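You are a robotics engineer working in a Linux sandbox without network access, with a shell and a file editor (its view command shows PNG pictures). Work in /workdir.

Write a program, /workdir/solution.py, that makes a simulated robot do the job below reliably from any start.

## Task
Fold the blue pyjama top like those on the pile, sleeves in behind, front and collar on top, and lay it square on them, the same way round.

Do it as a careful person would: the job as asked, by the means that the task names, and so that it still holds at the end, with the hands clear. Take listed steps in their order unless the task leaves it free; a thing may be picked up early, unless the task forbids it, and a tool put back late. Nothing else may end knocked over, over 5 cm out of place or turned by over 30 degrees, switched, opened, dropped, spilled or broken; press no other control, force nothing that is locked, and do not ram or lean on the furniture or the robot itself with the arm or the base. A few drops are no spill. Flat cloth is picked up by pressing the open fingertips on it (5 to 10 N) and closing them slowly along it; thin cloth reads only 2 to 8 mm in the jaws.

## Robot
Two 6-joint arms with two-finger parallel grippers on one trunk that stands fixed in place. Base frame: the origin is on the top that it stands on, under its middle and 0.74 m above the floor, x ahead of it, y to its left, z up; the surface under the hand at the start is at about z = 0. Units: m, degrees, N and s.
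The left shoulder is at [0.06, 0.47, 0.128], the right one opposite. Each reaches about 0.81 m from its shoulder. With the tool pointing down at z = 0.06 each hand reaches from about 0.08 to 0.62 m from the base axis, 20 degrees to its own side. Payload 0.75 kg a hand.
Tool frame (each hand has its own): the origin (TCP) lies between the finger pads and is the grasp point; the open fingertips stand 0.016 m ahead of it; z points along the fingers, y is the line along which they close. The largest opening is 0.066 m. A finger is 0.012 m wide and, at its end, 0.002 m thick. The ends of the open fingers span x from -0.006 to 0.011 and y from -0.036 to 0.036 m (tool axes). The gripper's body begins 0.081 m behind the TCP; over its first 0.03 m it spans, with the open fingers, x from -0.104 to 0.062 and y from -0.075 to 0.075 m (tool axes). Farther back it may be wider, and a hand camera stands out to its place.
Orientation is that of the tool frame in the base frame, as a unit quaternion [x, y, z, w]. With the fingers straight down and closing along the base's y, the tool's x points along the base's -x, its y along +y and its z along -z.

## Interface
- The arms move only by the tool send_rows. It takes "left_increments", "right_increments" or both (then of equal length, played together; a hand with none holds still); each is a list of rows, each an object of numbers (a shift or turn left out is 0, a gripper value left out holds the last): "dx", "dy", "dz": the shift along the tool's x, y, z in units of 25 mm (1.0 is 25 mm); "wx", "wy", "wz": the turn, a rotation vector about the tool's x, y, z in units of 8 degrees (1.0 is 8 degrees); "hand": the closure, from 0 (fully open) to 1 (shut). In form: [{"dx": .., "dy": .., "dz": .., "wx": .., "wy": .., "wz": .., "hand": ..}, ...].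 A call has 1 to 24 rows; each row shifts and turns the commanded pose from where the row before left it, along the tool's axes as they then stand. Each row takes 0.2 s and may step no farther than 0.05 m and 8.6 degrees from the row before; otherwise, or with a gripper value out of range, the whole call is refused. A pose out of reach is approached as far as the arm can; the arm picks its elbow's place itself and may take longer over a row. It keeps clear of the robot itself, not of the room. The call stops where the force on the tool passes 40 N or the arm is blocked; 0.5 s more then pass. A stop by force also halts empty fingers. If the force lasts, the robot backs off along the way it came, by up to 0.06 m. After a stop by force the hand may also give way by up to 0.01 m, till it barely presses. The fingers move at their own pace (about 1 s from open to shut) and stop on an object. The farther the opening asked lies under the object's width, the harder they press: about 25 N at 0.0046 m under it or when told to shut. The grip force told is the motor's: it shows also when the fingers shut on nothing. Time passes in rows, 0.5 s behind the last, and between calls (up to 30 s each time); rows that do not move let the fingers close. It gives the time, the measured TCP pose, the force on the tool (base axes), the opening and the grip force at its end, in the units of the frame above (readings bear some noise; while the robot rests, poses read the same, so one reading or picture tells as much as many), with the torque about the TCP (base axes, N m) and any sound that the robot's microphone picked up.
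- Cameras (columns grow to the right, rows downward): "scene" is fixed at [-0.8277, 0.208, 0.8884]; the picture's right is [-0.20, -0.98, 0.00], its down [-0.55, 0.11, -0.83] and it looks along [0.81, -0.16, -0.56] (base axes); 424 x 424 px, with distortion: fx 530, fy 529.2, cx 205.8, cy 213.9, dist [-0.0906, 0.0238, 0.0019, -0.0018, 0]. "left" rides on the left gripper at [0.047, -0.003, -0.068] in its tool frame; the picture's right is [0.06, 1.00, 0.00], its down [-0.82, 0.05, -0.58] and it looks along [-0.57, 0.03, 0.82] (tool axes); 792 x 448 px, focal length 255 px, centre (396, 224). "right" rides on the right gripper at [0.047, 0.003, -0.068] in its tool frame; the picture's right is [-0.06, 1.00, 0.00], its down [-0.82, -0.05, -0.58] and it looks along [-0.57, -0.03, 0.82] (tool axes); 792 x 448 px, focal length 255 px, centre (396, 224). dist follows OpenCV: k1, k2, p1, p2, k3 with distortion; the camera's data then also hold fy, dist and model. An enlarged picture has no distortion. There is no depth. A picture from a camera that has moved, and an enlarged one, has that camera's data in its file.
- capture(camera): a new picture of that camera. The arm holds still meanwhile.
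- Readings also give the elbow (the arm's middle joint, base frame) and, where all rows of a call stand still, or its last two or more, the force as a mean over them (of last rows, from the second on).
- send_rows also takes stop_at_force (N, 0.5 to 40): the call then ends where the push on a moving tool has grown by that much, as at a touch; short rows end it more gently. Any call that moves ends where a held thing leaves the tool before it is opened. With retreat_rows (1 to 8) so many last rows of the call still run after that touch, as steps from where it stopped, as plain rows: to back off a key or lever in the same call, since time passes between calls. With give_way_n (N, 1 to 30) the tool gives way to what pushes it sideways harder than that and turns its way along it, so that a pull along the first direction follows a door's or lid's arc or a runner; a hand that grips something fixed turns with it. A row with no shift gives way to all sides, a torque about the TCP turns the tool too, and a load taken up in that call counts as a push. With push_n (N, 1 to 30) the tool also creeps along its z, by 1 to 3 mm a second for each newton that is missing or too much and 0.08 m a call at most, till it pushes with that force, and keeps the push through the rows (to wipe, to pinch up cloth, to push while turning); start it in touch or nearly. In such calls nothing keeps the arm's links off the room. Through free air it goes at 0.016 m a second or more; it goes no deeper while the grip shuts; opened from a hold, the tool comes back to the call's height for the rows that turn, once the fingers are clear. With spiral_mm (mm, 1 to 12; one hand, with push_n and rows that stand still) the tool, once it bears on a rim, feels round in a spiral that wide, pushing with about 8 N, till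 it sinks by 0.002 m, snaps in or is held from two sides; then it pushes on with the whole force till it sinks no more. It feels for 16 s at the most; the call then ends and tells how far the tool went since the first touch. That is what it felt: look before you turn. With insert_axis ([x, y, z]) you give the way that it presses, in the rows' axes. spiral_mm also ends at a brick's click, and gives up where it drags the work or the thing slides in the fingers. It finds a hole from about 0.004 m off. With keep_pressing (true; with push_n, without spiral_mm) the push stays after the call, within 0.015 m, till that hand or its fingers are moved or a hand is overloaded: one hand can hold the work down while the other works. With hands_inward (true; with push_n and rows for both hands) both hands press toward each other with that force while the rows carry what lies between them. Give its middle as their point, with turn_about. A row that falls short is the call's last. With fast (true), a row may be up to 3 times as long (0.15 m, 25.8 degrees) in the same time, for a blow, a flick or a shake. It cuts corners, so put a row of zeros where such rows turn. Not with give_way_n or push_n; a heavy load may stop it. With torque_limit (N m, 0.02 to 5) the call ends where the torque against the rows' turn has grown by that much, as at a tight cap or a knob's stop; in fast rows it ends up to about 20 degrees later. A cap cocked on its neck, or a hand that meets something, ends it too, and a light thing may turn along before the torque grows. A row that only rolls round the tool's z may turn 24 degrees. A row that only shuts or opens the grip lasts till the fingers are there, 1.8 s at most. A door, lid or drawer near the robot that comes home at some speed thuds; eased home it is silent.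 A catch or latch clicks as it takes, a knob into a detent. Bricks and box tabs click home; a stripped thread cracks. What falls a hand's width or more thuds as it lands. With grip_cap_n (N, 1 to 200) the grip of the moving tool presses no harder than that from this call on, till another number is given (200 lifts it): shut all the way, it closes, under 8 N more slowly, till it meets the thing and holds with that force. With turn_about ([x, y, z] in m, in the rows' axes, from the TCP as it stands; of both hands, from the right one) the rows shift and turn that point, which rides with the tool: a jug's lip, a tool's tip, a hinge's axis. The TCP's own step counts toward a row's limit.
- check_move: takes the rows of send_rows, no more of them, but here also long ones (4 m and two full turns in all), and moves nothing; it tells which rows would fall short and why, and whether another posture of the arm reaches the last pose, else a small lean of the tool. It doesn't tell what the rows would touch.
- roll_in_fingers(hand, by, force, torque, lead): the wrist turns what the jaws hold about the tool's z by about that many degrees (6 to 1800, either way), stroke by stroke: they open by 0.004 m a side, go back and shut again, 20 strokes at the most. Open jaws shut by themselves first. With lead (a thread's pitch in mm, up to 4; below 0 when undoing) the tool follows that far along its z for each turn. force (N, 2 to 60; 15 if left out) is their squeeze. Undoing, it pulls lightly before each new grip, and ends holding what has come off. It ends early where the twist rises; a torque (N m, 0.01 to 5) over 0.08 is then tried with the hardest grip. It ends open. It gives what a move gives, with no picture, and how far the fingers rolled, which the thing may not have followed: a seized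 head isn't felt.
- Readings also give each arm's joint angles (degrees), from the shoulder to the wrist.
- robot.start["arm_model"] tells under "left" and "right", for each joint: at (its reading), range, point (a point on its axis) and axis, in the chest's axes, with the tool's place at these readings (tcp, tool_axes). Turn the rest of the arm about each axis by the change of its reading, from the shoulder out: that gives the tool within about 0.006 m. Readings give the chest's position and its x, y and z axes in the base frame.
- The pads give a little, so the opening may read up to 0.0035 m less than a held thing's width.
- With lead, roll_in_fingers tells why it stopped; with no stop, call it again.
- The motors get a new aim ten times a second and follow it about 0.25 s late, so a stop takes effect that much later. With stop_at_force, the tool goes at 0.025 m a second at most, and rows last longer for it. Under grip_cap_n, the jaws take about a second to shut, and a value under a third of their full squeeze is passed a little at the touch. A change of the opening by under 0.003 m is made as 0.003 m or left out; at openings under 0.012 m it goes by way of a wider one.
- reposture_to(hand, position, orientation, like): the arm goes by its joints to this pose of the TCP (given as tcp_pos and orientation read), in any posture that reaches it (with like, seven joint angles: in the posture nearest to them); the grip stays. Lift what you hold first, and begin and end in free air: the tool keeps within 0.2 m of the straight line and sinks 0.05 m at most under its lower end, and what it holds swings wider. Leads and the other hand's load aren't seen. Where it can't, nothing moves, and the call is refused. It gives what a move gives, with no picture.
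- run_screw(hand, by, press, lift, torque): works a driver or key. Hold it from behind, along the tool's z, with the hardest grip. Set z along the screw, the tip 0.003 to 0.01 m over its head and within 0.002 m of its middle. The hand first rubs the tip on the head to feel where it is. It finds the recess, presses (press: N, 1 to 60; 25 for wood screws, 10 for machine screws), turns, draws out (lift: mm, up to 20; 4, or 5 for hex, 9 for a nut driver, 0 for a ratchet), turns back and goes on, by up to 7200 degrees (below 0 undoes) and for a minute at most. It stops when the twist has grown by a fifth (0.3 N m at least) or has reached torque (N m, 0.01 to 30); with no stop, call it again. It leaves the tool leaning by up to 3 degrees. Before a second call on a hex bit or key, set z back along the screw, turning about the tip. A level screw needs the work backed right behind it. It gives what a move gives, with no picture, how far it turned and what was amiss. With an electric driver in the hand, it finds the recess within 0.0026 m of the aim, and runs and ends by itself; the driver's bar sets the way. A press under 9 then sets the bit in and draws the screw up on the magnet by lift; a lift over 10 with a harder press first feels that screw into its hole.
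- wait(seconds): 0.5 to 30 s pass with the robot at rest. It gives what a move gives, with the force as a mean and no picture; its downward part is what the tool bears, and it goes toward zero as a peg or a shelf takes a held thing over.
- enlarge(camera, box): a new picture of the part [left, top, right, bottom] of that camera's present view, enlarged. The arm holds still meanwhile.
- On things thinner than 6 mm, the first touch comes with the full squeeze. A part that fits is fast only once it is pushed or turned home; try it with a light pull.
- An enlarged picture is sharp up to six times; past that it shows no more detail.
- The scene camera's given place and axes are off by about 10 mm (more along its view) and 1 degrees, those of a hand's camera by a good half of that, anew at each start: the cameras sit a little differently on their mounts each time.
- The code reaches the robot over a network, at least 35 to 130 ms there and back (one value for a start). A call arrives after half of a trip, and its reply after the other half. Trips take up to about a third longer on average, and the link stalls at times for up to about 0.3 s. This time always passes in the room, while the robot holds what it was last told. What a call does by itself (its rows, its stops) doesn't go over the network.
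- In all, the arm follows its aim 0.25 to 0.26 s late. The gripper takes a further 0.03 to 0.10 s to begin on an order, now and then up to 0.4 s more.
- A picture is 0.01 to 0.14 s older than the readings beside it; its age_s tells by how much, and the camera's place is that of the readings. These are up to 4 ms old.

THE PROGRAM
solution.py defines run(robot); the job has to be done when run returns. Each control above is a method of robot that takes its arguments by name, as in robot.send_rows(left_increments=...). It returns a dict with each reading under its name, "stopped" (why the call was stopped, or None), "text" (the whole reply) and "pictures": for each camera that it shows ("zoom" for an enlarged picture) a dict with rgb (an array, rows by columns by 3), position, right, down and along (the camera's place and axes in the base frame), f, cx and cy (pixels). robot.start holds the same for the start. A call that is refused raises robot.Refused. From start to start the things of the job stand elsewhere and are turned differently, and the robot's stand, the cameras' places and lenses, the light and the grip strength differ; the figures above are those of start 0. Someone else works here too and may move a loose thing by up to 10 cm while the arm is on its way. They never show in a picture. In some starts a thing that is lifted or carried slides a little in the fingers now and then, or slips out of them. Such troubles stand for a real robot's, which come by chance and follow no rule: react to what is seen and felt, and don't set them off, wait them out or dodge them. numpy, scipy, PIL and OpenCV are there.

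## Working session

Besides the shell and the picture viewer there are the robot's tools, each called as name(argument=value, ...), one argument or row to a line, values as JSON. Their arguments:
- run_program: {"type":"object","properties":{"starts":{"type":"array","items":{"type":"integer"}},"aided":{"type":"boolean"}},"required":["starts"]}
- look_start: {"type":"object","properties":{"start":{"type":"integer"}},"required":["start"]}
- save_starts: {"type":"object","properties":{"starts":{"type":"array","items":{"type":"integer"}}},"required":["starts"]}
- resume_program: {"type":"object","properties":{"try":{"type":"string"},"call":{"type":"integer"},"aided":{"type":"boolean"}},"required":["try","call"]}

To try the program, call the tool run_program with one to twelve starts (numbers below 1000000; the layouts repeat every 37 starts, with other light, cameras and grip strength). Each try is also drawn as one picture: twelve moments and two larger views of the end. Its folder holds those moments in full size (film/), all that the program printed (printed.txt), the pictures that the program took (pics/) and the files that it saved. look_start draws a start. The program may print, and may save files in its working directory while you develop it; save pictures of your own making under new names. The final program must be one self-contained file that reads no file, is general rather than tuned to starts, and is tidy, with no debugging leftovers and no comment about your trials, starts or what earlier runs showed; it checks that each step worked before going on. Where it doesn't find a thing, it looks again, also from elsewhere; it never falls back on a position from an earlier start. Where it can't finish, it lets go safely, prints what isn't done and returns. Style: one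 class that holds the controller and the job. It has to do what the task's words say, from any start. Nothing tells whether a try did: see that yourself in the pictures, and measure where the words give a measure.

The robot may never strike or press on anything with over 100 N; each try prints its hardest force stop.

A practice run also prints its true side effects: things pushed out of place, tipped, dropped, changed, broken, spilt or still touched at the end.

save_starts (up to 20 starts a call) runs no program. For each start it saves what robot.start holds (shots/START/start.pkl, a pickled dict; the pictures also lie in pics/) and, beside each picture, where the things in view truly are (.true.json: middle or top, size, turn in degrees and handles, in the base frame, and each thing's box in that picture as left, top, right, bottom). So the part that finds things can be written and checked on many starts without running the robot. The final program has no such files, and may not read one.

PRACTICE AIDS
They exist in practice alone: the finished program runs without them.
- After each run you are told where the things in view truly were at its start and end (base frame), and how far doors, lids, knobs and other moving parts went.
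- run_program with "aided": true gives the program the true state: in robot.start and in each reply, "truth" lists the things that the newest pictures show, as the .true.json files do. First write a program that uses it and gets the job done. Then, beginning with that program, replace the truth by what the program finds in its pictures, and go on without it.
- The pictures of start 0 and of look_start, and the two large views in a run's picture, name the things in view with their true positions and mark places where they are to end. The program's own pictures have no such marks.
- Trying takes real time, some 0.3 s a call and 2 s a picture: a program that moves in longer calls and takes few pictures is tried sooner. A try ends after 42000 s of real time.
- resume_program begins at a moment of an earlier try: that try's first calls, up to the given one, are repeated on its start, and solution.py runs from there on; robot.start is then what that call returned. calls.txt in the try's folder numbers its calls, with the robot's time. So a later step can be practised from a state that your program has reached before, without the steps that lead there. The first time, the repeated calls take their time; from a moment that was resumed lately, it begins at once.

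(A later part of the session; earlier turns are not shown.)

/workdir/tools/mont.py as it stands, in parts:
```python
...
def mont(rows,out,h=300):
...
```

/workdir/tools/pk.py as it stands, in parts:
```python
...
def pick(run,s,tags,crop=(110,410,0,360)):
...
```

```bash
cd /workdir && cat src/b_ctrl.py
```

```text
class Folder:
    """The arms' controller and the folding job."""

    def __init__(self, robot):
        self.robot = robot
        self.state = robot.start
        self.errors = {hand: np.zeros(12) for hand in SIDES}
        self.command = {hand: self.read_pose(hand) for hand in SIDES}
        self.seat = {}
        for hand in SIDES:
            p, axes = self.command[hand]
            picture = robot.start["pictures"][hand]
            self.seat[hand] = (axes.T @ (picture["position"] - p), axes.T @ self.camera_axes(picture))
        self.white = {hand: None for hand in SIDES}
        self.brightest = {hand: np.zeros((448, 792), np.float32) for hand in SIDES}
        self.pile = None

    # ------------------------------------------------------------------ motion

    def read_pose(self, hand):
        return (np.array(self.state[hand + "_tcp_pos"], float),
                Rotation.from_quat(self.state[hand + "_orientation"]).as_matrix())

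    def true_joints(self, hand, pose):
        q = inverse(hand, *pose)
        if q is None:
            q = np.array(self.state[hand + "_joint angles"])[[0, 1, 3, 4, 5, 6]]
        return q + self.errors[hand][:6]

    def pose(self, hand):
        """Where the hand truly is."""
        return forward(hand, self.true_joints(hand, self.read_pose(hand)))

    def aim(self, hand):
        """Where the hand is told to be, in true terms."""
        return forward(hand, self.true_joints(hand, self.command[hand]))

    def gap(self, hand):
        return self.state[hand + "_finger_gap"]

    def solve(self, hand, p, axes):
        """Joint angles for a pose within the limits and clear of the post, or None."""
        q = inverse(hand, p, axes)
        if q is None:
            return None
        read = q - self.errors[hand][:6]
        if (read < JOINT_MIN).any() or (read > JOINT_MAX).any() or q[4] < 8 or abs(q[3]) > 110:
            return None
        if segment_distance(np.zeros(2), (p - 0.08 * axes[:, 2])[:2], (p - HAND * axes[:, 2])[:2]) < 0.105:
            return None
        return q

    def facing(self, hand, p, lean=0.0, roll=0.0):
        """A pose in the arm's own plane that leans outward as little beyond lean as reach allows."""
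        p = np.asarray(p, float)
        for tilt in np.arange(lean, 95.0, 1.0):
            axes = tool(heading(p - SHOULDER[hand]), tilt, roll)
            q = inverse(hand, p, axes)
            if q is not None and q[2] > 30 + min(max(tilt - 45, 0), 30) * -0.3 and q[4] < 116:
                return p, axes
        raise GiveUp(f"the {hand} hand cannot reach {p.round(2)}")

    def nearest(self, hand, p, axes):
        """The pose, leant over as little as the arm's reach and joints demand."""
        p = np.asarray(p, float)
        outward = heading(p - SHOULDER[hand])
        for tilt in range(0, 92, 2):
            for swing in (0, 180, 30, -30, 60, -60, 90, -90, 135, -135):
                hinge = at(direction(outward + swing - 90), 0.0)
                turned = Rotation.from_rotvec(tilt * hinge, degrees=True).as_matrix() @ axes
                q = self.solve(hand, p, turned)
                if q is not None and q[2] > 32 and 14 < q[4] < 117:
                    return p, turned
        raise GiveUp(f"the {hand} hand cannot reach {p.round(2)}")

    def play(self, paths, grip=None, **options):
        """Send each hand through its true poses, one a row. Tells whether it got there."""
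        count = max(len(path) for path in paths.values())
        rows = {hand: [] for hand in paths}
        for hand, path in paths.items():
            for index in range(count):
                q = inverse(hand, *path[min(index, len(path) - 1)])
                if q is None:
                    raise GiveUp(f"the {hand} hand's way leaves its reach")
                rows[hand].append(forward(hand, q - self.errors[hand][:6]))
        for first in range(0, count, 24):
            increments = {}
            for hand in paths:
                closure = grip.get(hand) if isinstance(grip, dict) else grip
                closure = None if closure is None else np.broadcast_to(closure, count)
                increments[hand + "_increments"] = [
                    self.row(hand, rows[hand][index], None if closure is None else closure[index])
                    for index in range(first, min(first + 24, count))]
            self.state = self.robot.send_rows(**increments, **options)
            if not self.follow(paths):
                return False
        return True

    def row(self, hand, pose, closure):
        p, axes = self.command[hand]
        shift = axes.T @ (pose[0] - p) / 0.025
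        turn = Rotation.from_matrix(axes.T @ pose[1]).as_rotvec(degrees=True) / 8
        self.command[hand] = pose
        row = dict(zip(("dx", "dy", "dz", "wx", "wy", "wz"), map(float, (*shift, *turn))))
        return row if closure is None else dict(row, hand=float(closure))

    def follow(self, hands):
        """Take over the measured pose as the command where the robot has done so."""
        astray = any(np.linalg.norm(self.read_pose(hand)[0] - self.command[hand][0]) > 0.035 for hand in hands)
        if self.state["stopped"] or astray or "measured one" in self.state["text"]:
            for hand in hands:
                self.command[hand] = self.read_pose(hand)
            return False
        return True

    @staticmethod
    def sample(curves, step, turn):
        """Cut curves (functions from 0..1 to a pose) into rows that are played together."""
        fine = np.linspace(0, 1, 25)
        effort = np.zeros(len(fine) - 1)
        for curve in curves.values():
            poses = [curve(t) for t in fine]
            for index, (a, b) in enumerate(zip(poses, poses[1:])):
                angle = np.degrees(Rotation.from_matrix(a[1].T @ b[1]).magnitude())
                effort[index] = max(effort[index], np.linalg.norm(b[0] - a[0]) / step, angle / turn)
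        total = np.concatenate([[0], np.cumsum(effort + 1e-9)])
        times = np.interp(np.linspace(0, total[-1], int(np.ceil(total[-1])) + 1)[1:], total, fine)
        return {hand: [curve(t) for t in times] for hand, curve in curves.items()}

    def route(self, goals, step=0.04, turn=7.0):
        """Rows through successive goals ({hand: pose}), straight from each to the next."""
        now = {hand: self.aim(hand) for hand in SIDES if any(hand in goal for goal in goals)}
        paths = {hand: [] for hand in now}
        for goal in goals:
            curves = {hand: self.straight(hand, now[hand], goal.get(hand, now[hand])) for hand in now}
            for hand, path in self.sample(curves, step, turn).items():
                paths[hand] += path
                now[hand] = path[-1]
        return paths

    @staticmethod
    def straight(hand, start, end):
        """The TCP goes along a line while the wrist turns the way its joints do."""
        qa, qb = inverse(hand, *start), inverse(hand, *end)
        if qa is None or qb is None:
            raise GiveUp(f"the {hand} hand cannot reach {end[0].round(2)}")
        spin = Rotation.from_matrix(start[1].T @ end[1]).as_rotvec()
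        if np.linalg.norm(spin) < np.radians(60):
            return lambda t: (start[0] + t * (end[0] - start[0]), start[1] @ Rotation.from_rotvec(t * spin).as_matrix())
        return lambda t: (start[0] + t * (end[0] - start[0]), forward(hand, qa + t * (qb - qa))[1])

    def move(self, *goals, step=0.04, turn=7.0, grip=None, **options):
        return self.play(self.route(goals, step, turn), grip, **options)

    def travel(self, goal, grip=None):
        """Go quickly through free air, by the joints."""
        for _ in range(3):
            curves = {}
            for hand, pose in goal.items():
                qa, qb = inverse(hand, *self.aim(hand)), inverse(hand, *pose)
                if qb is None:
                    raise GiveUp(f"the {hand} hand cannot reach {pose[0].round(2)}")
                curves[hand] = lambda t, hand=hand, qa=qa, qb=qb: forward(hand, qa + t * (qb - qa))
            paths = self.sample(curves, 0.08, 17.0)
            if self.play({hand: path + path[-1:] for hand, path in paths.items()}, grip, fast=True):
                return True
        return False

    def still(self, hands, rows):
        return {hand: [self.aim(hand)] * rows for hand in hands}

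    def lifted(self, hands, height):
        return {hand: (self.aim(hand)[0] + height * UP, self.aim(hand)[1]) for hand in hands}

    @staticmethod
    def touching(xy, axes, z=0.0):
        """The pose at which the fingertips stand on the level z at xy."""
        drop = max(-(axes @ [x, 0.0, TIP])[2] for x in (-0.006, 0.011))
        return at(xy, z + drop) - at(axes @ [0.0, 0.0, TIP], 0.0), axes

    def pinch_pose(self, hand, xy, across, lean=0.0, z=0.0, flips=(0, 180)):
        """A pose on xy that closes across the given heading and leans toward it by about lean."""
        offers = []
        for flip, tilt in itertools.product(flips, np.arange(-45, 46, 5.0)):
            pose = self.touching(xy, tool(across, tilt, flip), z)
            qs = [self.solve(hand, pose[0] + rise * UP, pose[1]) for rise in (-0.01, 0.07)]
            if all(q is not None and q[2] > 25 for q in qs) and (pose[1] @ [-0.104, 0, -0.097])[2] > 0.015:
                offers.append((abs(tilt - lean) + 0.1 * abs(qs[0][5]) + 0.05 * abs(qs[0][3]), pose))
        if not offers:
            raise GiveUp(f"the {hand} hand cannot pinch at {np.round(xy, 2)}")
        return min(offers, key=lambda offer: offer[0])[1]

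    def press(self, hands, closure, force):
        """Push the fingertips down while the jaws take the given closures."""
        before = {hand: self.command[hand] for hand in hands}
        done = self.play(self.still(hands, len(closure)), closure, push_n=force)
        for hand in hands if done else ():
            p, axes = before[hand]
            self.command[hand] = (p + axes[:, 2] * ((self.read_pose(hand)[0] - p) @ axes[:, 2] + 0.008), axes)

    def pinch(self, poses, opening=0.066, force=6.0):
        """Come down on the poses from above, press, and gather the cloth. Tells whether all hands hold some."""
        start = 1 - opening / 0.066
        self.travel({hand: self.nearest(hand, p + 0.09 * UP, axes) for hand, (p, axes) in poses.items()}, start)
        self.move({hand: (p + 0.02 * UP, axes) for hand, (p, axes) in poses.items()},
                  {hand: (p + 0.002 * UP, axes) for hand, (p, axes) in poses.items()}, step=0.03)
        self.press(list(poses), np.r_[np.full(4, start), np.linspace(start, 1, 2 + int(opening / 0.025))[1:]], force)
        if any(self.gap(hand) > 0.012 for hand in poses):
            self.play(self.still(poses, 2), 1.0)
        return all(self.gap(hand) > 0.0012 for hand in poses)

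    def release(self, hands, opening=0.04, rise=0.08):
        self.play(self.still(hands, 2), 1 - opening / 0.066)
        self.move({hand: self.nearest(hand, *pose) for hand, pose in self.lifted(hands, rise).items()})

    def home(self, hand):
        return self.facing(hand, [0.30, 0.36 * SIGN[hand], 0.32], 0)

    # ----------------------------------------------------------------- cameras

    @staticmethod
    def camera_axes(picture):
        return Rotation.from_matrix(np.c_[picture["right"], picture["down"], picture["along"]]).as_matrix()

    def camera(self, hand, q, errors):
        """True place and axes of a hand's camera for joint readings q."""
        p, axes = forward(hand, q + errors[:6])
        place, turn = self.seat[hand]
        return p + axes @ (place + errors[6:9] / 1000), axes @ turn @ Rotation.from_rotvec(errors[9:], True).as_matrix()

    def look(self, hand, box=None):
        """A picture of a hand's camera, whole or a box enlarged, with the camera's true pose."""
        if box is None:
            picture = self.robot.capture(camera=hand)["pictures"][hand]
        else:
            picture = self.robot.enlarge(camera=hand, box=box)["pictures"]["zoom"]
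        axes = self.camera_axes(picture) @ self.seat[hand][1].T
        q = self.true_joints(hand, (picture["position"] - axes @ self.seat[hand][0], axes)) - self.errors[hand][:6]
        view = dict(hand=hand, q=q, rgb=picture["rgb"], f=picture["f"],
                    centre=np.array([picture["cx"], picture["cy"]]) - 0.5)
        view["origin"], view["axes"] = self.camera(hand, q, self.errors[hand])
        view["white"] = self.table_colour(view)
        return view

    def table_colour(self, view):
        """The bare table's colour in a picture; its last known colour if too little of it shows."""
        rows, cols = np.mgrid[2:view["rgb"].shape[0]:4, 2:view["rgb"].shape[1]:4]
        spots = on_plane(view, np.stack([cols, rows], -1))
        rgb = view["rgb"][rows, cols].astype(np.float32) + 1
        known = self.white[view["hand"]]
        tint = rgb / (1.0 if known is None else known / known.max())
        grey = tint.max(-1) < (1.35 if known is None else 1.15) * tint.min(-1)
        grey &= (np.abs(spots[..., 0] - 0.2) < 0.22) & (np.abs(spots[..., 1]) < 0.6)
        grey &= rgb.mean(-1) > 0.5 * np.percentile(rgb.mean(-1), 90)
        if grey.sum() > 500:
            self.white[view["hand"]] = np.median(rgb[grey], axis=0)
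        elif known is None:
            return np.percentile(rgb, 85, axis=(0, 1)).astype(np.float32)
        return self.white[view["hand"]]

    @staticmethod
    def box_around(pixels, margin):
        """The smallest box of the picture's shape that holds the pixels."""
        low, high = np.min(pixels, 0) - margin, np.max(pixels, 0) + margin
        size = np.array([792, 448]) * np.clip(((high - low) / [792, 448]).max(), 0.2, 1.0)
        corner = np.clip((low + high - size) / 2, 0, [792, 448] - size)
        return [int(round(v)) for v in (*corner, *(corner + size))]

    # ------------------------------------------------------------- calibration

    def sight_pile(self, hand):
        """Picture the pile. Gives its rough place and, if they show, its stars' pixels."""
        view = self.look(hand)
        self.brightest[hand] = np.maximum(self.brightest[hand], sum(colours(view)) / 3)
        pink = largest_blob(closed(pink_mask(view), 2))
        if pink.sum() < 250:
            return None, None
        pixels = np.argwhere(pink)[:, ::-1]
        place = on_plane(view, pixels, 0.045).mean(0)
        view = self.look(hand, self.box_around(pixels, 8))
        match = match_stars(view, largest_blob(pink_mask(view)), 0.048)
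        if match is None:
            return place, None
        return place, dict(view, rgb=None, stars=match[0], pixels=match[1])

    def find_pile(self):
        """Search the table with both cameras for the pile."""
        for x, y, yaw in ((0.30, 0.34, -10), (0.20, 0.25, -20), (0.40, 0.45, 0), (0.32, 0.15, -60)):
            self.travel({hand: (np.array([x, y * SIGN[hand], 0.33]), tool(yaw * SIGN[hand], -2)) for hand in SIDES}, 0)
            places = [self.sight_pile(hand)[0] for hand in SIDES]
            places = [place for place in places if place is not None]
            if places:
                return max(places, key=lambda place: abs(place[1]))
        raise GiveUp("no pile in sight")

    def pile_points(self, pile):
        return STARS @ rot(2, pile[2]).T + [pile[0], pile[1], 0.0]

    def star_pixels(self, hand, q, errors, points):
        origin, axes = self.camera(hand, q, errors)
        v = (points - origin) @ axes
        return v[:, :2] / v[:, 2:], v[:, 2]

    def telling_poses(self, hand, place, count):
        """Poses that show the pile and together tell most about the arm's errors."""
        random = np.random.default_rng(0)
        points = self.pile_points([place[0], place[1], 0.0])
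        rim = place + 0.1 * np.array([[1, 0, 0], [-1, 0, 0], [0, 1, 0], [0, -1, 0]])
        offers = []
        for _ in range(12000):
            p = random.uniform([0.2, -0.08, 0.16], [0.42, 0.55, 0.36]) * [1, SIGN[hand], 1]
            axes = tool(heading(p - SHOULDER[hand]) + random.uniform(-50, 50), random.uniform(-35, 45),
                        random.uniform(-120, 120))
            u, v = self.free_pixels(hand, p, axes, rim)
            if not ((np.abs(u) < 1.2) & (v > -0.82) & ((v < -0.25) | (np.abs(u) < 0.4 + 0.3 * v)) & (v < 0.6)).all():
                continue
            q = self.solve(hand, p, axes)
            if q is None or q[2] < 30 or q[4] < 20 or abs(q[3]) > 60 or abs(q[5]) > 130 or q[4] > 115:
                continue
            if (p - HAND * axes[:, 2])[0] < 0.17:
                continue
            base = self.star_pixels(hand, q, np.zeros(12), points)[0]
            slope = [self.star_pixels(hand, q, 0.01 * e * ERROR_SPREAD, points)[0] - base for e in np.eye(12)]
            slope += [self.star_pixels(hand, q, np.zeros(12), points + 0.001 * e)[0] - base for e in np.eye(3)[:2]]
            slope = np.array(slope).reshape(14, -1) / 0.01 / 0.003
            offers.append((q, slope @ slope.T))
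            if len(offers) >= 120:
                break
        chosen, knowledge = [], np.eye(14)
        while offers and len(chosen) < count:
            q, gain = offers.pop(int(np.argmax([np.linalg.slogdet(knowledge + gain)[1] for _, gain in offers])))
            chosen.append(q)
            knowledge = knowledge + gain
        ordered = [inverse(hand, *self.aim(hand))]
        while chosen:
            ordered.append(chosen.pop(int(np.argmin([np.abs(q - ordered[-1]).max() for q in chosen]))))
        return [forward(hand, q) for q in ordered[1:]]

    def free_pixels(self, hand, p, axes, points):
        place, turn = self.seat[hand]
        v = (points - p - axes @ place) @ axes @ turn
        return (v[:, :2] / np.maximum(v[:, 2:], 1e-3)).T

    def fit_errors(self, sights):
        """Fit both arms' errors and the pile's pose to the sights. Gives each sight's miss in degrees."""
        first = sights[0]
        tips = {hand: finger_tips(self.brightest[hand]) for hand in SIDES}
        yaw, shift = fit_rigid(STARS[first["stars"], :2], on_plane(first, first["pixels"], 0.048)[:, :2])

        def misses(x):
            points = self.pile_points(x[24:])
            return [self.star_pixels(s["hand"], s["q"], x[12 * SIDES.index(s["hand"]):][:12], points[s["stars"]])[0]
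                    - (s["pixels"] - s["centre"]) / s["f"] for s in sights]

        def residuals(x):
            parts = [miss.ravel() / 0.003 for miss in misses(x)] + [x[:24] / np.tile(ERROR_SPREAD, 2)]
            for hand, errors in zip(SIDES, x[:24].reshape(2, 12)):
                if tips[hand] is not None:
                    place, turn = self.seat[hand]
                    v = (FINGER_TIPS - place - errors[6:9] / 1000) @ turn
                    v = v @ Rotation.from_rotvec(errors[9:], True).as_matrix()
                    seen = (tips[hand] - [395.5, 223.5]) / 255.3
                    parts.append((v[:, :2] / v[:, 2:] - seen).ravel() / 0.006)
            return np.concatenate(parts)

        x = np.r_[np.zeros(24), shift, yaw]
        for loss in ("linear", "soft_l1"):
            x = least_squares(residuals, x, loss=loss, f_scale=2.0, x_scale="jac", max_nfev=30).x
        self.errors = dict(zip(SIDES, x[:24].reshape(2, 12)))
        self.pile = x[24:]
        return np.array([np.degrees(np.abs(miss).mean()) for miss in misses(x)])

    def calibrate(self):
        """Learn where hands and cameras truly are from many looks at the print on the pile."""
        place = self.find_pile()
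        sights = []
        for hand in sorted(SIDES, key=lambda hand: -SIGN[hand] * place[1]):
            other = SIDES[1 - SIDES.index(hand)]
            self.travel({other: self.facing(other, [0.33, 0.52 * SIGN[other], 0.36], 20), hand: self.home(hand)})
            for pose in self.telling_poses(hand, place, 8):
                self.travel({hand: pose})
                self.state = self.robot.wait(seconds=0.5)
                sight = self.sight_pile(hand)[1]
                if sight:
                    sights.append(sight)
            misses = self.fit_errors(sights)
            place = at(self.pile, 0.045)
            self.travel({hand: self.home(hand)})
        self.sights = sights
        return misses

    # --------------------------------------------------------------- top view

    def from_above(self, view, z=0.004):
        """A picture laid onto the map of the table: its colours, and where it shows anything."""
        pixels, depth = project(view, np.dstack([MAP, np.full(MAP_SHAPE, z)]))
        pixels = pixels.astype(np.float32)
        rgb = cv2.remap(view["rgb"].astype(np.float32) / view["white"], pixels, None, cv2.INTER_LINEAR)
        whole = dict(view, f=255.3, centre=np.array([395.5, 223.5]))
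        free = (~grown(self.brightest[view["hand"]] < 0.55, 4)).astype(np.uint8)
        shown = cv2.remap(free, project(whole, np.dstack([MAP, np.full(MAP_SHAPE, z)]))[0].astype(np.float32), None,
                          cv2.INTER_NEAREST) > 0
        shown &= (depth > 0.05) & (pixels > 1).all(-1) & (pixels < [790, 446]).all(-1)
        return rgb, shown

    def overlook(self, hand, spot):
        """A pose whose camera sees a band along x through the spot, clear of the fingers."""
        offers = []
        for tilt, height in itertools.product(range(-4, 56, 4), np.arange(0.32, 0.53, 0.03)):
            axes = tool(-90 * SIGN[hand], tilt)
            ray = axes @ rot(1, -8) @ UP
            p = at(spot, 0.0) + ray * height / ray[2] - axes @ self.seat[hand][0]
            q = self.solve(hand, p, axes)
            if q is not None and q[2] > 27 and q[4] < 118 and abs(q[3]) < 80:
                offers.append((abs(tilt) - 120 * height, (p, axes)))
        return min(offers, key=lambda offer: offer[0])[1] if offers else self.home(hand)

    def survey(self, centre, wide=True):
        """The table from above around a spot, put together from the steepest view of each cell."""
        steepest, mosaic = np.zeros(MAP_SHAPE), np.zeros(MAP_SHAPE + (3,), np.float32)
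        for inner in SIDES:
            offsets = {hand: SIGN[hand] * (0.08 if hand == inner else 0.31) for hand in SIDES}
            self.travel({hand: self.overlook(hand, centre + np.array([0.0, offsets[hand]])) for hand in SIDES}, 0)
            self.state = self.robot.wait(seconds=0.5)
            for hand in SIDES if wide else (inner,):
                view = self.look(hand)
                rgb, shown = self.from_above(view)
                steep = view["origin"][2] / np.linalg.norm(MAP - view["origin"][:2], axis=2).clip(0.05)
                steep *= shown * np.where(grown(opened((rgb.max(2) < 0.3) & ~blue_mask(rgb), 4), 3), 0.01, 1.0)
                mosaic[steep > steepest] = rgb[steep > steepest]
                steepest = np.maximum(steepest, steep)
        return mosaic
```

```bash
cd /workdir && cat src/dev.py src/e8.py src/e9.py build.sh tools/pk.py tools/fake.py tools/t8.py
```

```text
import time, pickle, traceback
np.set_printoptions(precision=3, suppress=True, linewidth=220)
_print = print
LOG = None
def print(*a, **k):
    global LOG
    if __name__ == "sol":
        return _print(*a, **k)
    LOG = LOG or open("log.txt", "w")
    _print(*a, **k, file=LOG); LOG.flush()
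KNOWN = ("t:", "left_", "right_", "chest", "left joints", "right joints")
class Spy:
    def __init__(s, robot):
        s.r = robot; s.start = robot.start; s.Refused = robot.Refused; s.n = 0; s.truth = robot.start.get("truth"); s.t0 = time.time(); s.t = 0
    def __getattr__(s, name):
        def call(**kw):
            out = getattr(s.r, name)(**kw); s.n += 1
            s.t = out.get("t", s.t)
            if out.get("truth") and any("blue" in t["name"] for t in out["truth"]): s.truth = out["truth"]
            extra = [l for l in out["text"].split("\n") if not l.startswith(KNOWN) and l != "taken" and not l.startswith("stops so far")]
            if extra and name not in ("check_move", "enlarge"): print(f"   #{s.n} {name} {[k for k in kw if 'incr' not in k]}:", " | ".join(extra)[:400])
            return out
        return call
HEAPS = np.array([[0.176, 0.142], [0.333, -0.177], [0.185, -0.129], [0.177, 0.206], [0.194, -0.155], [0.138, -0.219], [0.189, 0.23], [0.28, -0.08], [0.237, -0.143], [0.273, -0.069], [0.174, 0.05], [0.237, 0.094], [0.086, 0.14], [0.308, 0.023], [0.293, -0.14], [0.308, -0.074], [0.157, 0.157], [0.265, -0.226], [0.151, 0.181], [0.15, 0.179], [0.28, -0.152], [0.277, 0.083], [0.153, -0.102], [0.131, 0.219], [0.176, 0.076], [0.304, 0.0], [0.186, -0.197], [0.299, -0.121], [0.297, -0.107], [0.238, -0.116], [0.266, -0.006], [0.276, -0.093], [0.263, -0.088], [0.142, -0.128], [0.182, 0.174], [0.154, 0.159], [0.19, -0.197]])
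class DevFolder(Folder):
    def __init__(s, robot):
        super().__init__(Spy(robot))
    def blue(s):
        return next((t for t in s.robot.truth or [] if "blue" in t["name"]), None)
    def show(s, tag):
        print(f"[{tag}] #{s.robot.n} t={s.robot.t} wall={time.time()-s.robot.t0:.0f}", *[f"| {h[0]} {s.pose(h)[0]} e{((s.pose(h)[0]-s.aim(h)[0])*1000).round()} Fz{s.state[h+'_force'][2]} g{s.gap(h)*1000:.1f}" for h in SIDES])
    def tell(s):
        b = s.blue()
        if b: print("      truth", b["own_corners"], b["neck"], b["lies_open"], b["top_z"])
    def scene(s, tag, c=(0.3, 0, 0.1), rad=0.45):
        p = s.robot.start["pictures"]["scene"] if "scene" in s.robot.start["pictures"] else s.scene0
        v = np.array(c) - p["position"]; z = v @ p["along"]
        u, w = p["cx"] + p["f"] * (v @ p["right"]) / z, p["cy"] + p["f"] * (v @ p["down"]) / z; r = min(p["f"] * rad / z, 212)
        u, w = np.clip([u, w], r, 424 - r)
        im = s.robot.enlarge(camera="scene", box=[int(b) for b in (u - r, w - r, u + r, w + r)])["pictures"]["zoom"]["rgb"]
        s.save(tag, im); s.show(tag); s.tell()
    def number(s):
        import os
        return int(os.getcwd().split("start")[-1]) if "start" in os.getcwd() else s.fake_number
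    def layout(s):
        return int(np.linalg.norm(HEAPS - s.blue()["centre"][:2], axis=1).argmin())
    def draw(s, tag, mosaic, marks=()):
        im = np.ascontiguousarray(np.clip(mosaic * 220, 0, 255).astype(np.uint8).transpose(1, 0, 2)[::-1, ::-1])
        cv2.imwrite(f"m{s.robot.n:03d}_{tag}.png", np.clip(mosaic * 180, 0, 255).astype(np.uint8)[..., ::-1])
        b = s.blue()
        for k, p in enumerate(b["own_corners"] + [b["neck"]] if b else []):
            cc = to_cell(np.array(p)); cv2.circle(im, (int(round(699 - cc[1])), int(round(449 - cc[0]))), 2, (255, 0, 0) if k < 2 else (255, 255, 0), -1)
        for p in marks:
            cc = to_cell(np.array(p)); cv2.circle(im, (int(round(699 - cc[1])), int(round(449 - cc[0]))), 3, (0, 255, 0), 1)
        im[49::50, 49::50] = 0
        s.save(tag, im[30:390, 90:610]); s.show(tag); s.tell()
    def top(s, tag, c, wide=True):
        m = s.survey(np.array(c[:2], float), wide); s.draw(tag, m); s.keep(); return m
    def keep(s):
        pickle.dump(dict(errors=s.errors, pile=s.pile, seat=s.seat, white=s.white, brightest={h: (s.brightest[h] * 100).clip(0, 255).astype("u1") for h in SIDES}), open("cal.pkl", "wb"))
    def save(s, tag, im):
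        cv2.imwrite(f"s{s.robot.n:03d}_{tag}.jpg", np.ascontiguousarray(im[..., ::-1]))
def run(robot):
    f = DevFolder(robot)
    try:
        experiment(f)
    except Exception:
        print(traceback.format_exc()); _print(traceback.format_exc()[-300:])
PLAN = {11: dict(al=(0.03, 0.01), turn=0, zig=1), 13: dict(al=(0.06, 0.03), turn=90, zig=1), 7: dict(al=None, turn=90, zig=1), 32: dict(al=(0.025, 0.0), turn=90, zig=0),
        30: dict(al=(0.04, 0.02), turn=90, zig=1, tilt=0.04), 25: dict(al=(0.04, 0.02), turn=0, zig=1, far=0.05, op=0.03), 15: dict(al=(0.04, 0.02), turn=45, zig=1, op=0.06, F=9),
        3: dict(al=(0.04, 0.02), turn=0, zig=1, tilt=0.04), 16: dict(al=(0.04, 0.02), turn=90, zig=1, op=0.03), 6: dict(al=(0.09, 0.03), turn=90, zig=1, beta=0),
        23: dict(al=(0.04, 0.02), turn=90, zig=2, beta=45), 19: dict(al=None, turn=0, zig=0)}
def experiment(f):
    V = PLAN[f.number()]
    f.calibrate(); f.show("cal"); print(V, f.pile)
    sg = 1 if f.pile[1] > 0 else -1
    y0 = -sg * 0.045
    f.top("heap", f.blue()["centre"], False)
    T = f.blue(); oc = np.array(T["own_corners"]); cs = dict(zip(SIDES, sorted([oc[0], oc[1]], key=lambda p: -p[1])))
    ax = unit((cs["left"] - cs["right"])[:2])
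    ok = f.pinch({h: f.pinch_pose(h, cs[h][:2] - SIGN[h] * 0.012 * ax, heading(-SIGN[h] * ax), 20) for h in SIDES}); f.show(f"cuffs {ok}")
    def both(x, z, w, lean=30): return {h: f.facing(h, [x, y0 + SIGN[h] * w, z], lean) for h in SIDES}
    def inward(h): return -90 * SIGN[h]
    def cells(m): return MAP[garment(m)]
    W = 0.385
    if sg > 0:
        f.move(f.lifted(SIDES, 0.06), both(0.3, 0.25, 0.16), both(0.33, 0.44, 0.3, 50), both(0.25, 0.38, W, 30), step=0.045)
        f.move(both(0.21, 0.29, W, 5), both(0.32, 0.16, W, 10), both(0.42, 0.09, W - 0.01), both(0.40, 0.09, W - 0.12), step=0.04)
    else:
        f.move(f.lifted(SIDES, 0.06), both(0.3, 0.25, 0.16), both(0.38, 0.44, 0.3, 50), both(0.50, 0.40, W, 40), step=0.045)
        f.move(both(0.49, 0.29, W), both(0.37, 0.16, W), both(0.215, 0.09, W - 0.01, 0), both(0.23, 0.09, W - 0.14, 10), step=0.04)
    f.release(SIDES, 0.066)
    def body(tag):
        P = cells(f.top(tag, (0.32, y0), False)); T = f.blue(); sh = np.array(T["own_corners"])[2:, :2]; sh = sh[np.argsort(-sh[:, 1])]
        mid = sh.mean(0); c = P[np.abs(P[:, 1] - mid[1]) < 0.11]
        rows = [c[np.abs(c[:, 1] - y) < 0.0011][:, 0] for y in np.unique(c[:, 1])]; ys = np.unique(c[:, 1])
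        lo, hi = np.polyfit(ys, [r.min() for r in rows], 1), np.polyfit(ys, [r.max() for r in rows], 1)
        hem, fold = (lo, hi) if sg > 0 else (hi, lo); u = -sg * unit([1, -fold[0]]); o = np.array([np.polyval(fold, mid[1]), mid[1]]); v = np.array([-u[1], u[0]]) * -sg
        Q = np.c_[(P - o) @ u, (P - o) @ v]; L = abs(np.polyval(hem, mid[1]) - o[0]); b = Q[(Q[:, 0] > L - 0.035) & (Q[:, 0] < L - 0.015) & (np.abs(Q[:, 1]) < 0.17)][:, 1]
        print(tag, "origin", o, "u", u, "len", round(L, 3), "neck", round((np.array(T["neck"][:2]) - o) @ u, 3), "shoulders", (sh - o) @ u, (sh - o) @ v, "hem v", b.min(), b.max())
        return o, u, v, L, dict(zip(SIDES, sh)), Q
    o, u, v, L, sh, Q = body("L")
    if V["al"]:
        lift, over = V["al"]; shift = 0.205 - 0.052 - np.mean([(sh[h] - o) @ u for h in SIDES]); shift = shift + (L - 0.205); print("shift", shift)
        spots = {}
        for h in SIDES:
            vv = (sh[h] - o) @ v + SIGN[h] * 0.018; col = Q[np.abs(Q[:, 1] - vv) < 0.004][:, 0]
            spots[h] = o + vv * v + (min(col.max(), (sh[h] - o) @ u) - 0.016) * u
        P = {h: f.pinch_pose(h, spots[h], heading(-SIGN[h] * v), 25, 0.0, (0,)) for h in SIDES}
        ok = f.pinch(P, 0.035); f.show(f"tips {ok}")
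        def al(du, z): return {h: f.nearest(h, at(spots[h] + du * u + SIGN[h] * 0.004 * v, 0.016 + z), P[h][1]) for h in SIDES}
        f.move(al(0.0, lift), al(shift + over, lift), al(shift + over, min(lift, 0.035)), al(shift, 0.012), step=0.025); f.release(SIDES, 0.035)
        o, u, v, L, sh, Q = body("A")
    s = sg * v; top = np.mean([(sh[h] - o) @ u for h in SIDES]) + 0.02
    ends = dict(fold=0.018, collar=min(top - 0.008, L - 0.02))
    near, far = ("right", "left") if sg > 0 else ("left", "right"); role = {near: "collar" if sg > 0 else "fold", far: "fold" if sg > 0 else "collar"}
    ahead = heading(-sg * u)
    R = {near: tool(ahead, 38 if V["turn"] else 30), far: tool(ahead + 180, 8) if V["turn"] else tool(ahead, 0)}
    P = {h: f.touching(o + ends[role[h]] * u + 0.1 * s, R[h]) for h in SIDES}
    ok = f.pinch(P, V.get("op", 0.045), V.get("F", 6.0)); f.show(f"line {ok}")
    turn = sg * V["turn"]; c0 = o + 0.1 * u; c1 = np.array([0.33, 0.0]) if turn else np.array([0.33 if sg > 0 else 0.29, sg * (0.04 + V.get("far", 0.0))])
    def pair(c, ang, ds, du, z, tilt=0.0, beta=0.0):
        M = rot(2, ang); uu, ss = M[:2, :2] @ u, M[:2, :2] @ s; B = Rotation.from_rotvec(np.cross(UP, at(ss, 0)) * beta, degrees=True).as_matrix()
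        k = np.sqrt(1 - (tilt / (ends["collar"] - ends["fold"])) ** 2)
        return {h: f.nearest(h, at(c + ds * ss + (du + (ends[role[h]] - 0.1) * k + (0.003 if role[h] == "collar" else -0.003)) * uu, z + tilt * (0.5 if role[h] == "fold" else -0.5)), B @ M @ R[h]) for h in SIDES}
    tilt = V.get("tilt", 0.0); beta = V.get("beta", 25 if turn else 0); Lt = 0.53
    f.move(pair(c0, 0, 0.1, 0, 0.08), pair(c0, 0, 0.08, 0, 0.22), pair((c0 + c1) / 2, turn / 2, 0.03, 0, 0.4, tilt), pair(c1, turn, -0.03 - V.get('far', 0), 0.02, Lt + 0.025, tilt), step=0.04)
    f.play(f.still(SIDES, 4)); f.scene("hang", at(c1, 0.3), 0.38)
    if V["zig"] == 1: f.move(pair(c1, turn, -0.05 - V.get('far', 0), 0.04, Lt - 0.01, tilt), pair(c1, turn, 0.09, 0.05, Lt - 0.15, tilt), pair(c1, turn, 0.0, 0.02, 0.29, tilt / 2), step=0.025)
    elif V["zig"] == 2: f.move(pair(c1, turn, 0.06, 0.11, Lt, tilt), pair(c1, turn, 0.06, 0.04, Lt - 0.15, tilt), pair(c1, turn, 0.0, 0.02, 0.29, tilt / 2), step=0.025)
    else: f.move(pair(c1, turn, 0.02, 0.03, Lt - 0.03, tilt), pair(c1, turn, 0.03, 0.05, 0.33, tilt), step=0.03)
    f.scene("z1", at(c1, 0.15), 0.25)
    f.move(pair(c1, turn, -0.03, 0.0, 0.265), pair(c1, turn, -0.10, 0.0, 0.19), step=0.025); f.scene("z2", at(c1, 0.1), 0.22)
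    f.move(pair(c1, turn, -0.06, 0.0, 0.15), pair(c1, turn, 0.04, 0, 0.065, 0, beta), pair(c1, turn, 0.085, 0, 0.035, 0, beta), step=0.025); f.scene("z3", at(c1, 0.05), 0.2)
    f.play(f.still(SIDES, 2), 0.55)
    f.move({h: (f.aim(h)[0] - 0.04 * f.aim(h)[1][:, 2], f.aim(h)[1]) for h in SIDES}, pair(c1, turn, 0.11, 0, 0.16))
    f.top("end", c1, False); f.scene("end", at(c1, 0.0), 0.18)
PLAN = {7: (1, 0, 0.0, 0), 11: (1, 3, 0.04, 0), 13: (1, 5, 0.055, 0), 25: (1, 8, 0.055, 0), 30: (0, 5, 0.08, 0), 32: (1, 8, 0.055, 20), 21: (1, 11, 0.055, 30), 20: (0, 10, 0.085, 20),
        33: None, 5: None, 22: None, 17: None}
def experiment(f):
    V = PLAN[f.number()]
    f.calibrate(); f.show("cal"); print(V, f.pile)
    f.top("heap", f.blue()["centre"], True); f.top("edge", (0.4, 0.0), True)
    sg = 1 if f.pile[1] > 0 else -1; hand = SIDES[sg < 0]; other = SIDES[sg > 0]
    f.travel({other: f.facing(other, [0.33, 0.52 * SIGN[other], 0.36], 20)})
    def truth(guess):
        f.travel({hand: f.overlook(hand, guess[:2])}); f.state = f.robot.wait(seconds=0.5)
        out = f.robot.capture(camera=hand); T = {t["name"].split()[1]: np.r_[t["centre"][:2], t["yaw"]] for t in out["truth"] if "folded" in t["name"]}
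        f.save("pile", out["pictures"][hand]["rgb"]); return T["pink"], T.get("green", T["pink"])
    P, G = truth(f.pile)
    if V is None: return
    wide, kappa, d, alpha = V
    for want, L in ((90, 0.10), (-90, 0.10), (180, 0.06), (0, 0.06)):
        n = direction(G[2] + 90 * round((want - G[2]) / 90)); t = np.array([-n[1], n[0]])
        p0 = G[:2] + 0.102 * n + d * t; fdir = rot(2, alpha)[:2, :2] @ -n
        def pose(s, back=0.0, z=0.012):
            a = np.degrees(kappa * s); M = rot(2, a)[:2, :2]
            c = G[:2] + (s * fdir if not kappa else (np.eye(2) - M) @ np.array([-fdir[1], fdir[0]]) / kappa)
            return f.touching(c + M @ (p0 + back * n - G[:2]), tool(heading(-n) + a, 30, 0), z), np.r_[c, G[2] + a]
        try:
            poses = [pose(0, 0.04, 0.12)[0], pose(0, 0.04)[0]] + [pose(s)[0] for s in np.linspace(0, L, 6)] + [pose(L, 0.025)[0], pose(L, 0.04, 0.12)[0]]
            qs = [f.solve(hand, *p) for p in poses]
            if any(q is None for q in qs) or np.abs(np.diff(qs, axis=0)).max() > 90: print("skip", want); continue
            f.travel({hand: poses[0]}, 0 if wide else 1); f.move({hand: poses[1]})
            f.move(*[{hand: p} for p in poses[2:-2]], step=0.015); f.show("pushed"); f.move(*[{hand: p} for p in poses[-2:]])
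        except GiveUp as e: print(e); continue
        want_end = pose(L)[1]; P2, G2 = truth(want_end); loc = lambda a, b: np.r_[(a[:2] - b[:2]) @ -n, (a[:2] - b[:2]) @ -t, wrap(a[2] - b[2])]
        print("RESULT", V, want, "planned", loc(want_end, G), "green", loc(G2, G), "pink", loc(P2, P)); P, G = P2, G2
#!/bin/bash
# build.sh EXPERIMENT : development build
cd /workdir; cat src/[a-c]_*.py src/dev.py src/$1.py > solution.py; cp solution.py tools/sol.py; python3 -m py_compile solution.py && date
import sys,glob; sys.path.insert(0,'/workdir/tools')
from mont import mont
import cv2
def pick(run,s,tags,crop=(110,410,0,360)):
    out=[]
    for t in tags:
        t,_,k=t.partition('#')
        fs=sorted(glob.glob(f'runs/{run}_start{s}/s*_{t}.jpg'))
        for f in fs[int(k or 0):][:1]:
            im=cv2.imread(f)
            if im.shape[1]==520: im=im[crop[2]:crop[3], crop[0]:crop[1]].copy()
            k=im.shape[0]/360
            cv2.putText(im,f"{s} {t}",(3,int(16*k)),0,0.55*k,(0,0,255),1+int(k>1.5))
            out.append(im)
    return out
if __name__=="__main__":
    run,tags,h,out=sys.argv[1],sys.argv[2].split(','),int(sys.argv[3]),sys.argv[4]
    mont([pick(run,s,tags,(140,380,20,300)) for s in sys.argv[5:]],f'v/{out}.png',h)
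"""Kinematics-only stand-in, to catch reach errors and typos before a real try."""
import sys, pickle, json, glob, os, importlib, numpy as np
sys.path.insert(0, '/workdir/tools')
import sol
from scipy.spatial.transform import Rotation
class Fake:
    class Refused(Exception): pass
    def __init__(s, k):
        s.start = pickle.load(open(f'/workdir/shots/{k}/start.pkl', 'rb')); T = {}
        for f in glob.glob(f'/workdir/shots/{k}/pics/*.true.json'):
            for t in json.load(open(f))['things']: T[t['name']] = t
        s.start['truth'] = list(T.values()); s.st = dict(s.start); s.st['text'] = ''; s.st['stopped'] = None; s.st['t'] = 0
        s.p = {h: (np.array(s.st[h + '_tcp_pos']), Rotation.from_quat(s.st[h + '_orientation']).as_matrix()) for h in sol.SIDES}; s.warn = set()
    def send_rows(s, fast=False, **kw):
        n = max(len(kw.get(h + '_increments', [])) for h in sol.SIDES); assert 0 < n <= 24
        for i in range(n):
            for h in sol.SIDES:
                if h + '_increments' not in kw: continue
                r = kw[h + '_increments'][i]; p, R = s.p[h]
                d = np.array([r['dx'], r['dy'], r['dz']]) * .025; w = np.array([r['wx'], r['wy'], r['wz']]) * 8
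                assert np.linalg.norm(d) <= .05 * (3 if fast else 1) and np.linalg.norm(w) <= 8.6 * (3 if fast else 1), (h, d, w)
                s.p[h] = (p + R @ d, R @ Rotation.from_rotvec(w, degrees=True).as_matrix())
                q = sol.inverse(h, *s.p[h])
                if q is None or (q < sol.JOINT_MIN - 2).any() or (q > sol.JOINT_MAX + 2).any(): s.warn.add(f'{h} limit t={s.st["t"]:.0f} {s.p[h][0].round(2)} {None if q is None else q.round()}')
                if 'hand' in r: s.st[h + '_finger_gap'] = max(0.004, .066 * (1 - r['hand']))
        s.st['t'] += .2 * n + .6
        for h in sol.SIDES:
            s.st[h + '_tcp_pos'] = s.p[h][0]; s.st[h + '_orientation'] = Rotation.from_matrix(s.p[h][1]).as_quat()
        return dict(s.st)
    def wait(s, seconds): s.st['t'] += seconds; return dict(s.st)
    def capture(s, camera): return dict(s.st, pictures=s.start['pictures'])
    def enlarge(s, camera, box): return dict(s.st, pictures=dict(zoom=s.start['pictures'][camera]))
import sys,os; sys.path.insert(0,'/workdir/tools')
from fake import *
os.makedirs('/tmp/w',exist_ok=True); os.chdir('/tmp/w')
for k in sol.PLAN:
    r=Fake(k%37); f=sol.DevFolder(r); sol.print=lambda *a,**k:None; f.fake_number=k
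    P=[t for t in r.start['truth'] if 'pink' in t['name']][0]
    def cal(): f.pile=np.r_[P['centre'][:2],P['yaw']]; f.travel({h:f.home(h) for h in sol.SIDES})
    f.calibrate=cal
    B=f.blue(); sg=1 if P['centre'][1]>0 else -1
    def top2(tag,c,wide=True):
        f.travel({h:f.home(h) for h in sol.SIDES}); y=c[1]
        if tag=='heap': return
        fold=(0.42 if sg>0 else 0.215)-sg*0.03*(tag=='A'); L=0.235-0.03*(tag=='A'); s=0.12+0.03*(tag=='A')
        B['neck']=[fold-sg*(s+.055),y,0]; B['own_corners']=[[0,0,0],[0,0,0],[fold-sg*s,y+.165,0],[fold-sg*s,y-.165,0]]
        U=(fold-sol.MAP[...,0])*sg; V=abs(sol.MAP[...,1]-y)
        m=np.ones(sol.MAP_SHAPE+(3,),'f4'); m[(U>0)&((U<L)&(V<.145)|(U<s)&(V<.25))]=(.4,.6,.8); return m
    f.top=top2
    try: sol.experiment(f); print(k,'ok',round(r.st['t']),sorted(r.warn)[:2])
    except Exception as e:
        import traceback; print(k,sol.PLAN[k],repr(e),traceback.extract_tb(e.__traceback__)[1].line[:150])
```

```bash
cd /workdir && ls runs/011_start13 runs/011_start13/film | head -60; cat runs/011_start13/log.txt; python3 tools/pk.py 011 heap,L,A,hang,z1,z2,z3,end,end#1 300 m13 13; cat tools/mont.py
```

```text
runs/011_start13:
cal.pkl
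calls.txt
film
film.png
log.txt
m078_heap.png
m091_L.png
m103_A.png
m123_end.png
pics
printed.txt
s078_heap.jpg
s091_L.jpg
s103_A.jpg
s109_hang.jpg
s111_z1.jpg
s113_z2.jpg
s115_z3.jpg
s123_end.jpg
s124_end.jpg
solution.py

runs/011_start13/film:
00_0s.png
01_11s.png
02_23s.png
03_34s.png
04_46s.png
05_57s.png
06_80s.png
07_92s.png
08_103s.png
09_117s.png
10_133s.png
11_147s.png
[cal] #72 t=54.7 wall=57 | l [0.33  0.51  0.357] e[-2.  1. -3.] Fz1.3 g66.0 | r [ 0.299 -0.364  0.321] e[-1. -4.  1.] Fz-5.9 g66.0
{'al': (0.06, 0.03), 'turn': 90, 'zig': 1} [  0.335   0.515 110.348]
[heap] #78 t=60.8 wall=62 | l [0.318 0.35  0.37 ] e[ 5.  2. -1.] Fz2.6 g66.0 | r [ 0.308 -0.065  0.285] e[-2. -5.  3.] Fz-6.9 g66.0
      truth [[0.283, -0.07, 0.004], [0.271, 0.14, 0.002], [0.317, 0.038, 0.001], [0.331, 0.025, 0.001]] [0.239, 0.056, 0.002] 0.16 0.103
[cuffs True] #81 t=71.7 wall=261 | l [0.271 0.128 0.018] e[ 1. -1.  9.] Fz11.7 g5.1 | r [ 0.287 -0.057  0.021] e[ 4.  4. 10.] Fz9.2 g3.5
[L] #91 t=88.5 wall=519 | l [0.328 0.274 0.336] e[ 3. -1. -5.] Fz4.4 g66.0 | r [ 0.321 -0.14   0.312] e[-1. -8.  1.] Fz-6.7 g65.9
      truth [[0.367, -0.273, 0.009], [0.385, 0.223, 0.038], [0.297, 0.116, 0.003], [0.282, -0.205, 0.008]] [0.25, -0.044, 0.006] 0.56 0.059
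L origin [ 0.424 -0.044] u [-0.999  0.043] len 0.229 neck 0.174 shoulders [0.134 0.135] [ 0.155 -0.166] hem v -0.14619598010174292 0.12615510920387088
shift 0.04253465432322573
[tips True] #94 t=94.4 wall=582 | l [0.332 0.132 0.02 ] e[ 3. -2. 10.] Fz9.2 g2.2 | r [ 0.311 -0.225  0.019] e[3. 1. 9.] Fz10.2 g3.1
[A] #103 t=105.4 wall=729 | l [0.327 0.273 0.337] e[ 2. -3. -4.] Fz5.3 g66.0 | r [ 0.319 -0.14   0.314] e[-4. -8.  2.] Fz-6.3 g66.0
      truth [[0.282, -0.26, 0.009], [0.304, 0.216, 0.042], [0.243, 0.122, 0.013], [0.227, -0.204, 0.006]] [0.183, -0.039, 0.008] 0.47 0.056
A origin [ 0.38  -0.041] u [-0.999  0.045] len 0.19 neck 0.196 shoulders [0.144 0.145] [ 0.157 -0.17 ] hem v -0.1481486158533429 0.12820106160948538
[line True] #106 t=116.5 wall=908 | l [0.37  0.058 0.02 ] e[ 3. -1.  8.] Fz7.5 g6.0 | r [0.228 0.07  0.021] e[ 1.  4. 11.] Fz9.6 g5.0
[hang] #109 t=123.1 wall=1081 | l [0.371 0.057 0.54 ] e[  8.  -6. -15.] Fz-3.5 g4.2 | r [ 0.355 -0.088  0.554] e[-1. -7. -1.] Fz-10.6 g4.3
      truth [[0.425, 0.046, 0.013], [0.313, 0.063, 0.243], [0.332, -0.072, 0.513], [0.375, -0.101, 0.294]] [0.369, -0.111, 0.463] 0.09 0.564
[z1] #111 t=127.0 wall=1165 | l [0.329 0.065 0.294] e[-4.  0.  4.] Fz-6.6 g4.0 | r [ 0.325 -0.085  0.295] e[-2. -5.  5.] Fz2.8 g4.3
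      truth [[0.408, 0.026, 0.001], [0.241, 0.056, 0.002], [0.303, -0.068, 0.242], [0.315, -0.089, 0.023]] [0.319, -0.119, 0.19] 0.13 0.293
[z2] #113 t=129.1 wall=1217 | l [0.431 0.081 0.191] e[-3.  1.  1.] Fz-3.9 g4.0 | r [ 0.424 -0.067  0.188] e[-3. -3. -2.] Fz-1.9 g4.3
      truth [[0.408, 0.026, 0.001], [0.241, 0.059, 0.005], [0.403, -0.048, 0.135], [0.347, -0.078, 0.001]] [0.419, -0.101, 0.085] 0.19 0.187
[z3] #115 t=132.6 wall=1334 | l [0.251 0.089 0.034] e[ 2.  1. -1.] Fz0.6 g4.0 | r [ 0.247 -0.055  0.039] e[5. 1. 4.] Fz2.3 g4.1
      truth [[0.383, 0.029, 0.002], [0.222, 0.065, 0.003], [0.279, -0.041, 0.008], [0.313, -0.075, 0.001]] [0.334, -0.092, 0.005] 0.19 0.051
[end] #123 t=146.3 wall=1476 | l [0.341 0.321 0.368] e[ 6. -3. -3.] Fz5.7 g66.0 | r [ 0.332 -0.085  0.28 ] e[-0. -2. -1.] Fz-4.8 g66.0
      truth [[0.383, 0.029, 0.002], [0.222, 0.065, 0.002], [0.281, -0.042, 0.009], [0.313, -0.075, 0.001]] [0.337, -0.091, 0.003] 0.19 0.052
[end] #124 t=146.3 wall=1477 | l [0.341 0.321 0.368] e[ 6. -3. -3.] Fz5.7 g66.0 | r [ 0.332 -0.085  0.28 ] e[-0. -2. -1.] Fz-4.8 g66.0
      truth [[0.383, 0.029, 0.002], [0.222, 0.065, 0.002], [0.281, -0.042, 0.009], [0.313, -0.075, 0.001]] [0.337, -0.091, 0.003] 0.19 0.052
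import sys,glob,cv2,numpy as np
def mont(rows,out,h=300):
    R=[]
    for row in rows:
        ims=[]
        for f in row:
            im=cv2.imread(f) if isinstance(f,str) else f
            im=cv2.resize(im,(int(im.shape[1]*h/im.shape[0]),h),interpolation=cv2.INTER_AREA)
            if isinstance(f,str): cv2.putText(im,f.split('/')[1].split('start')[-1]+':'+f.split('/')[-1][:-4],(3,14),0,0.45,(0,0,255),1)
            ims.append(im)
        if ims: R.append(np.hstack(ims))
    W=max(r.shape[1] for r in R)
    cv2.imwrite(out,np.vstack([np.pad(r,((0,0),(0,W-r.shape[1]),(0,0))) for r in R]))
if __name__=="__main__":
    run,pat,h=sys.argv[1],sys.argv[2],int(sys.argv[3])
    ds=[f'runs/{run}_start{s}' for s in sys.argv[4:]] or sorted(glob.glob(f'runs/{run}_start*'))
    mont([sorted(glob.glob(f'{d}/{pat}')) for d in ds],'v/m.png',h)
```

View /workdir/start0/pics/000_scene.png

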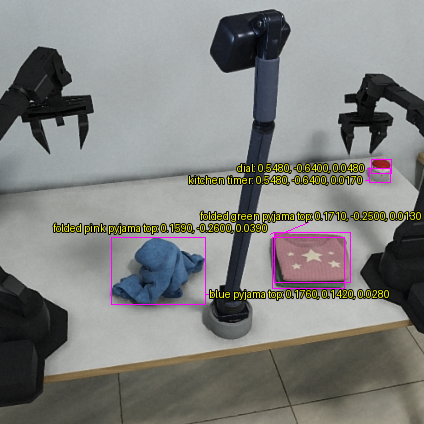

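```bash
cd /workdir && python3 - <<'E'
import sys; sys.path.insert(0,'tools')
from pk import *
a=pick('011',13,['heap','L','A','end'],(110,410,0,330)); b=pick('011',13,['hang','z1','z2','z3','end#1'])
mont([a,b[:4],b[4:]],'v/m13.png',400)
E
```

```text
(no output)
```

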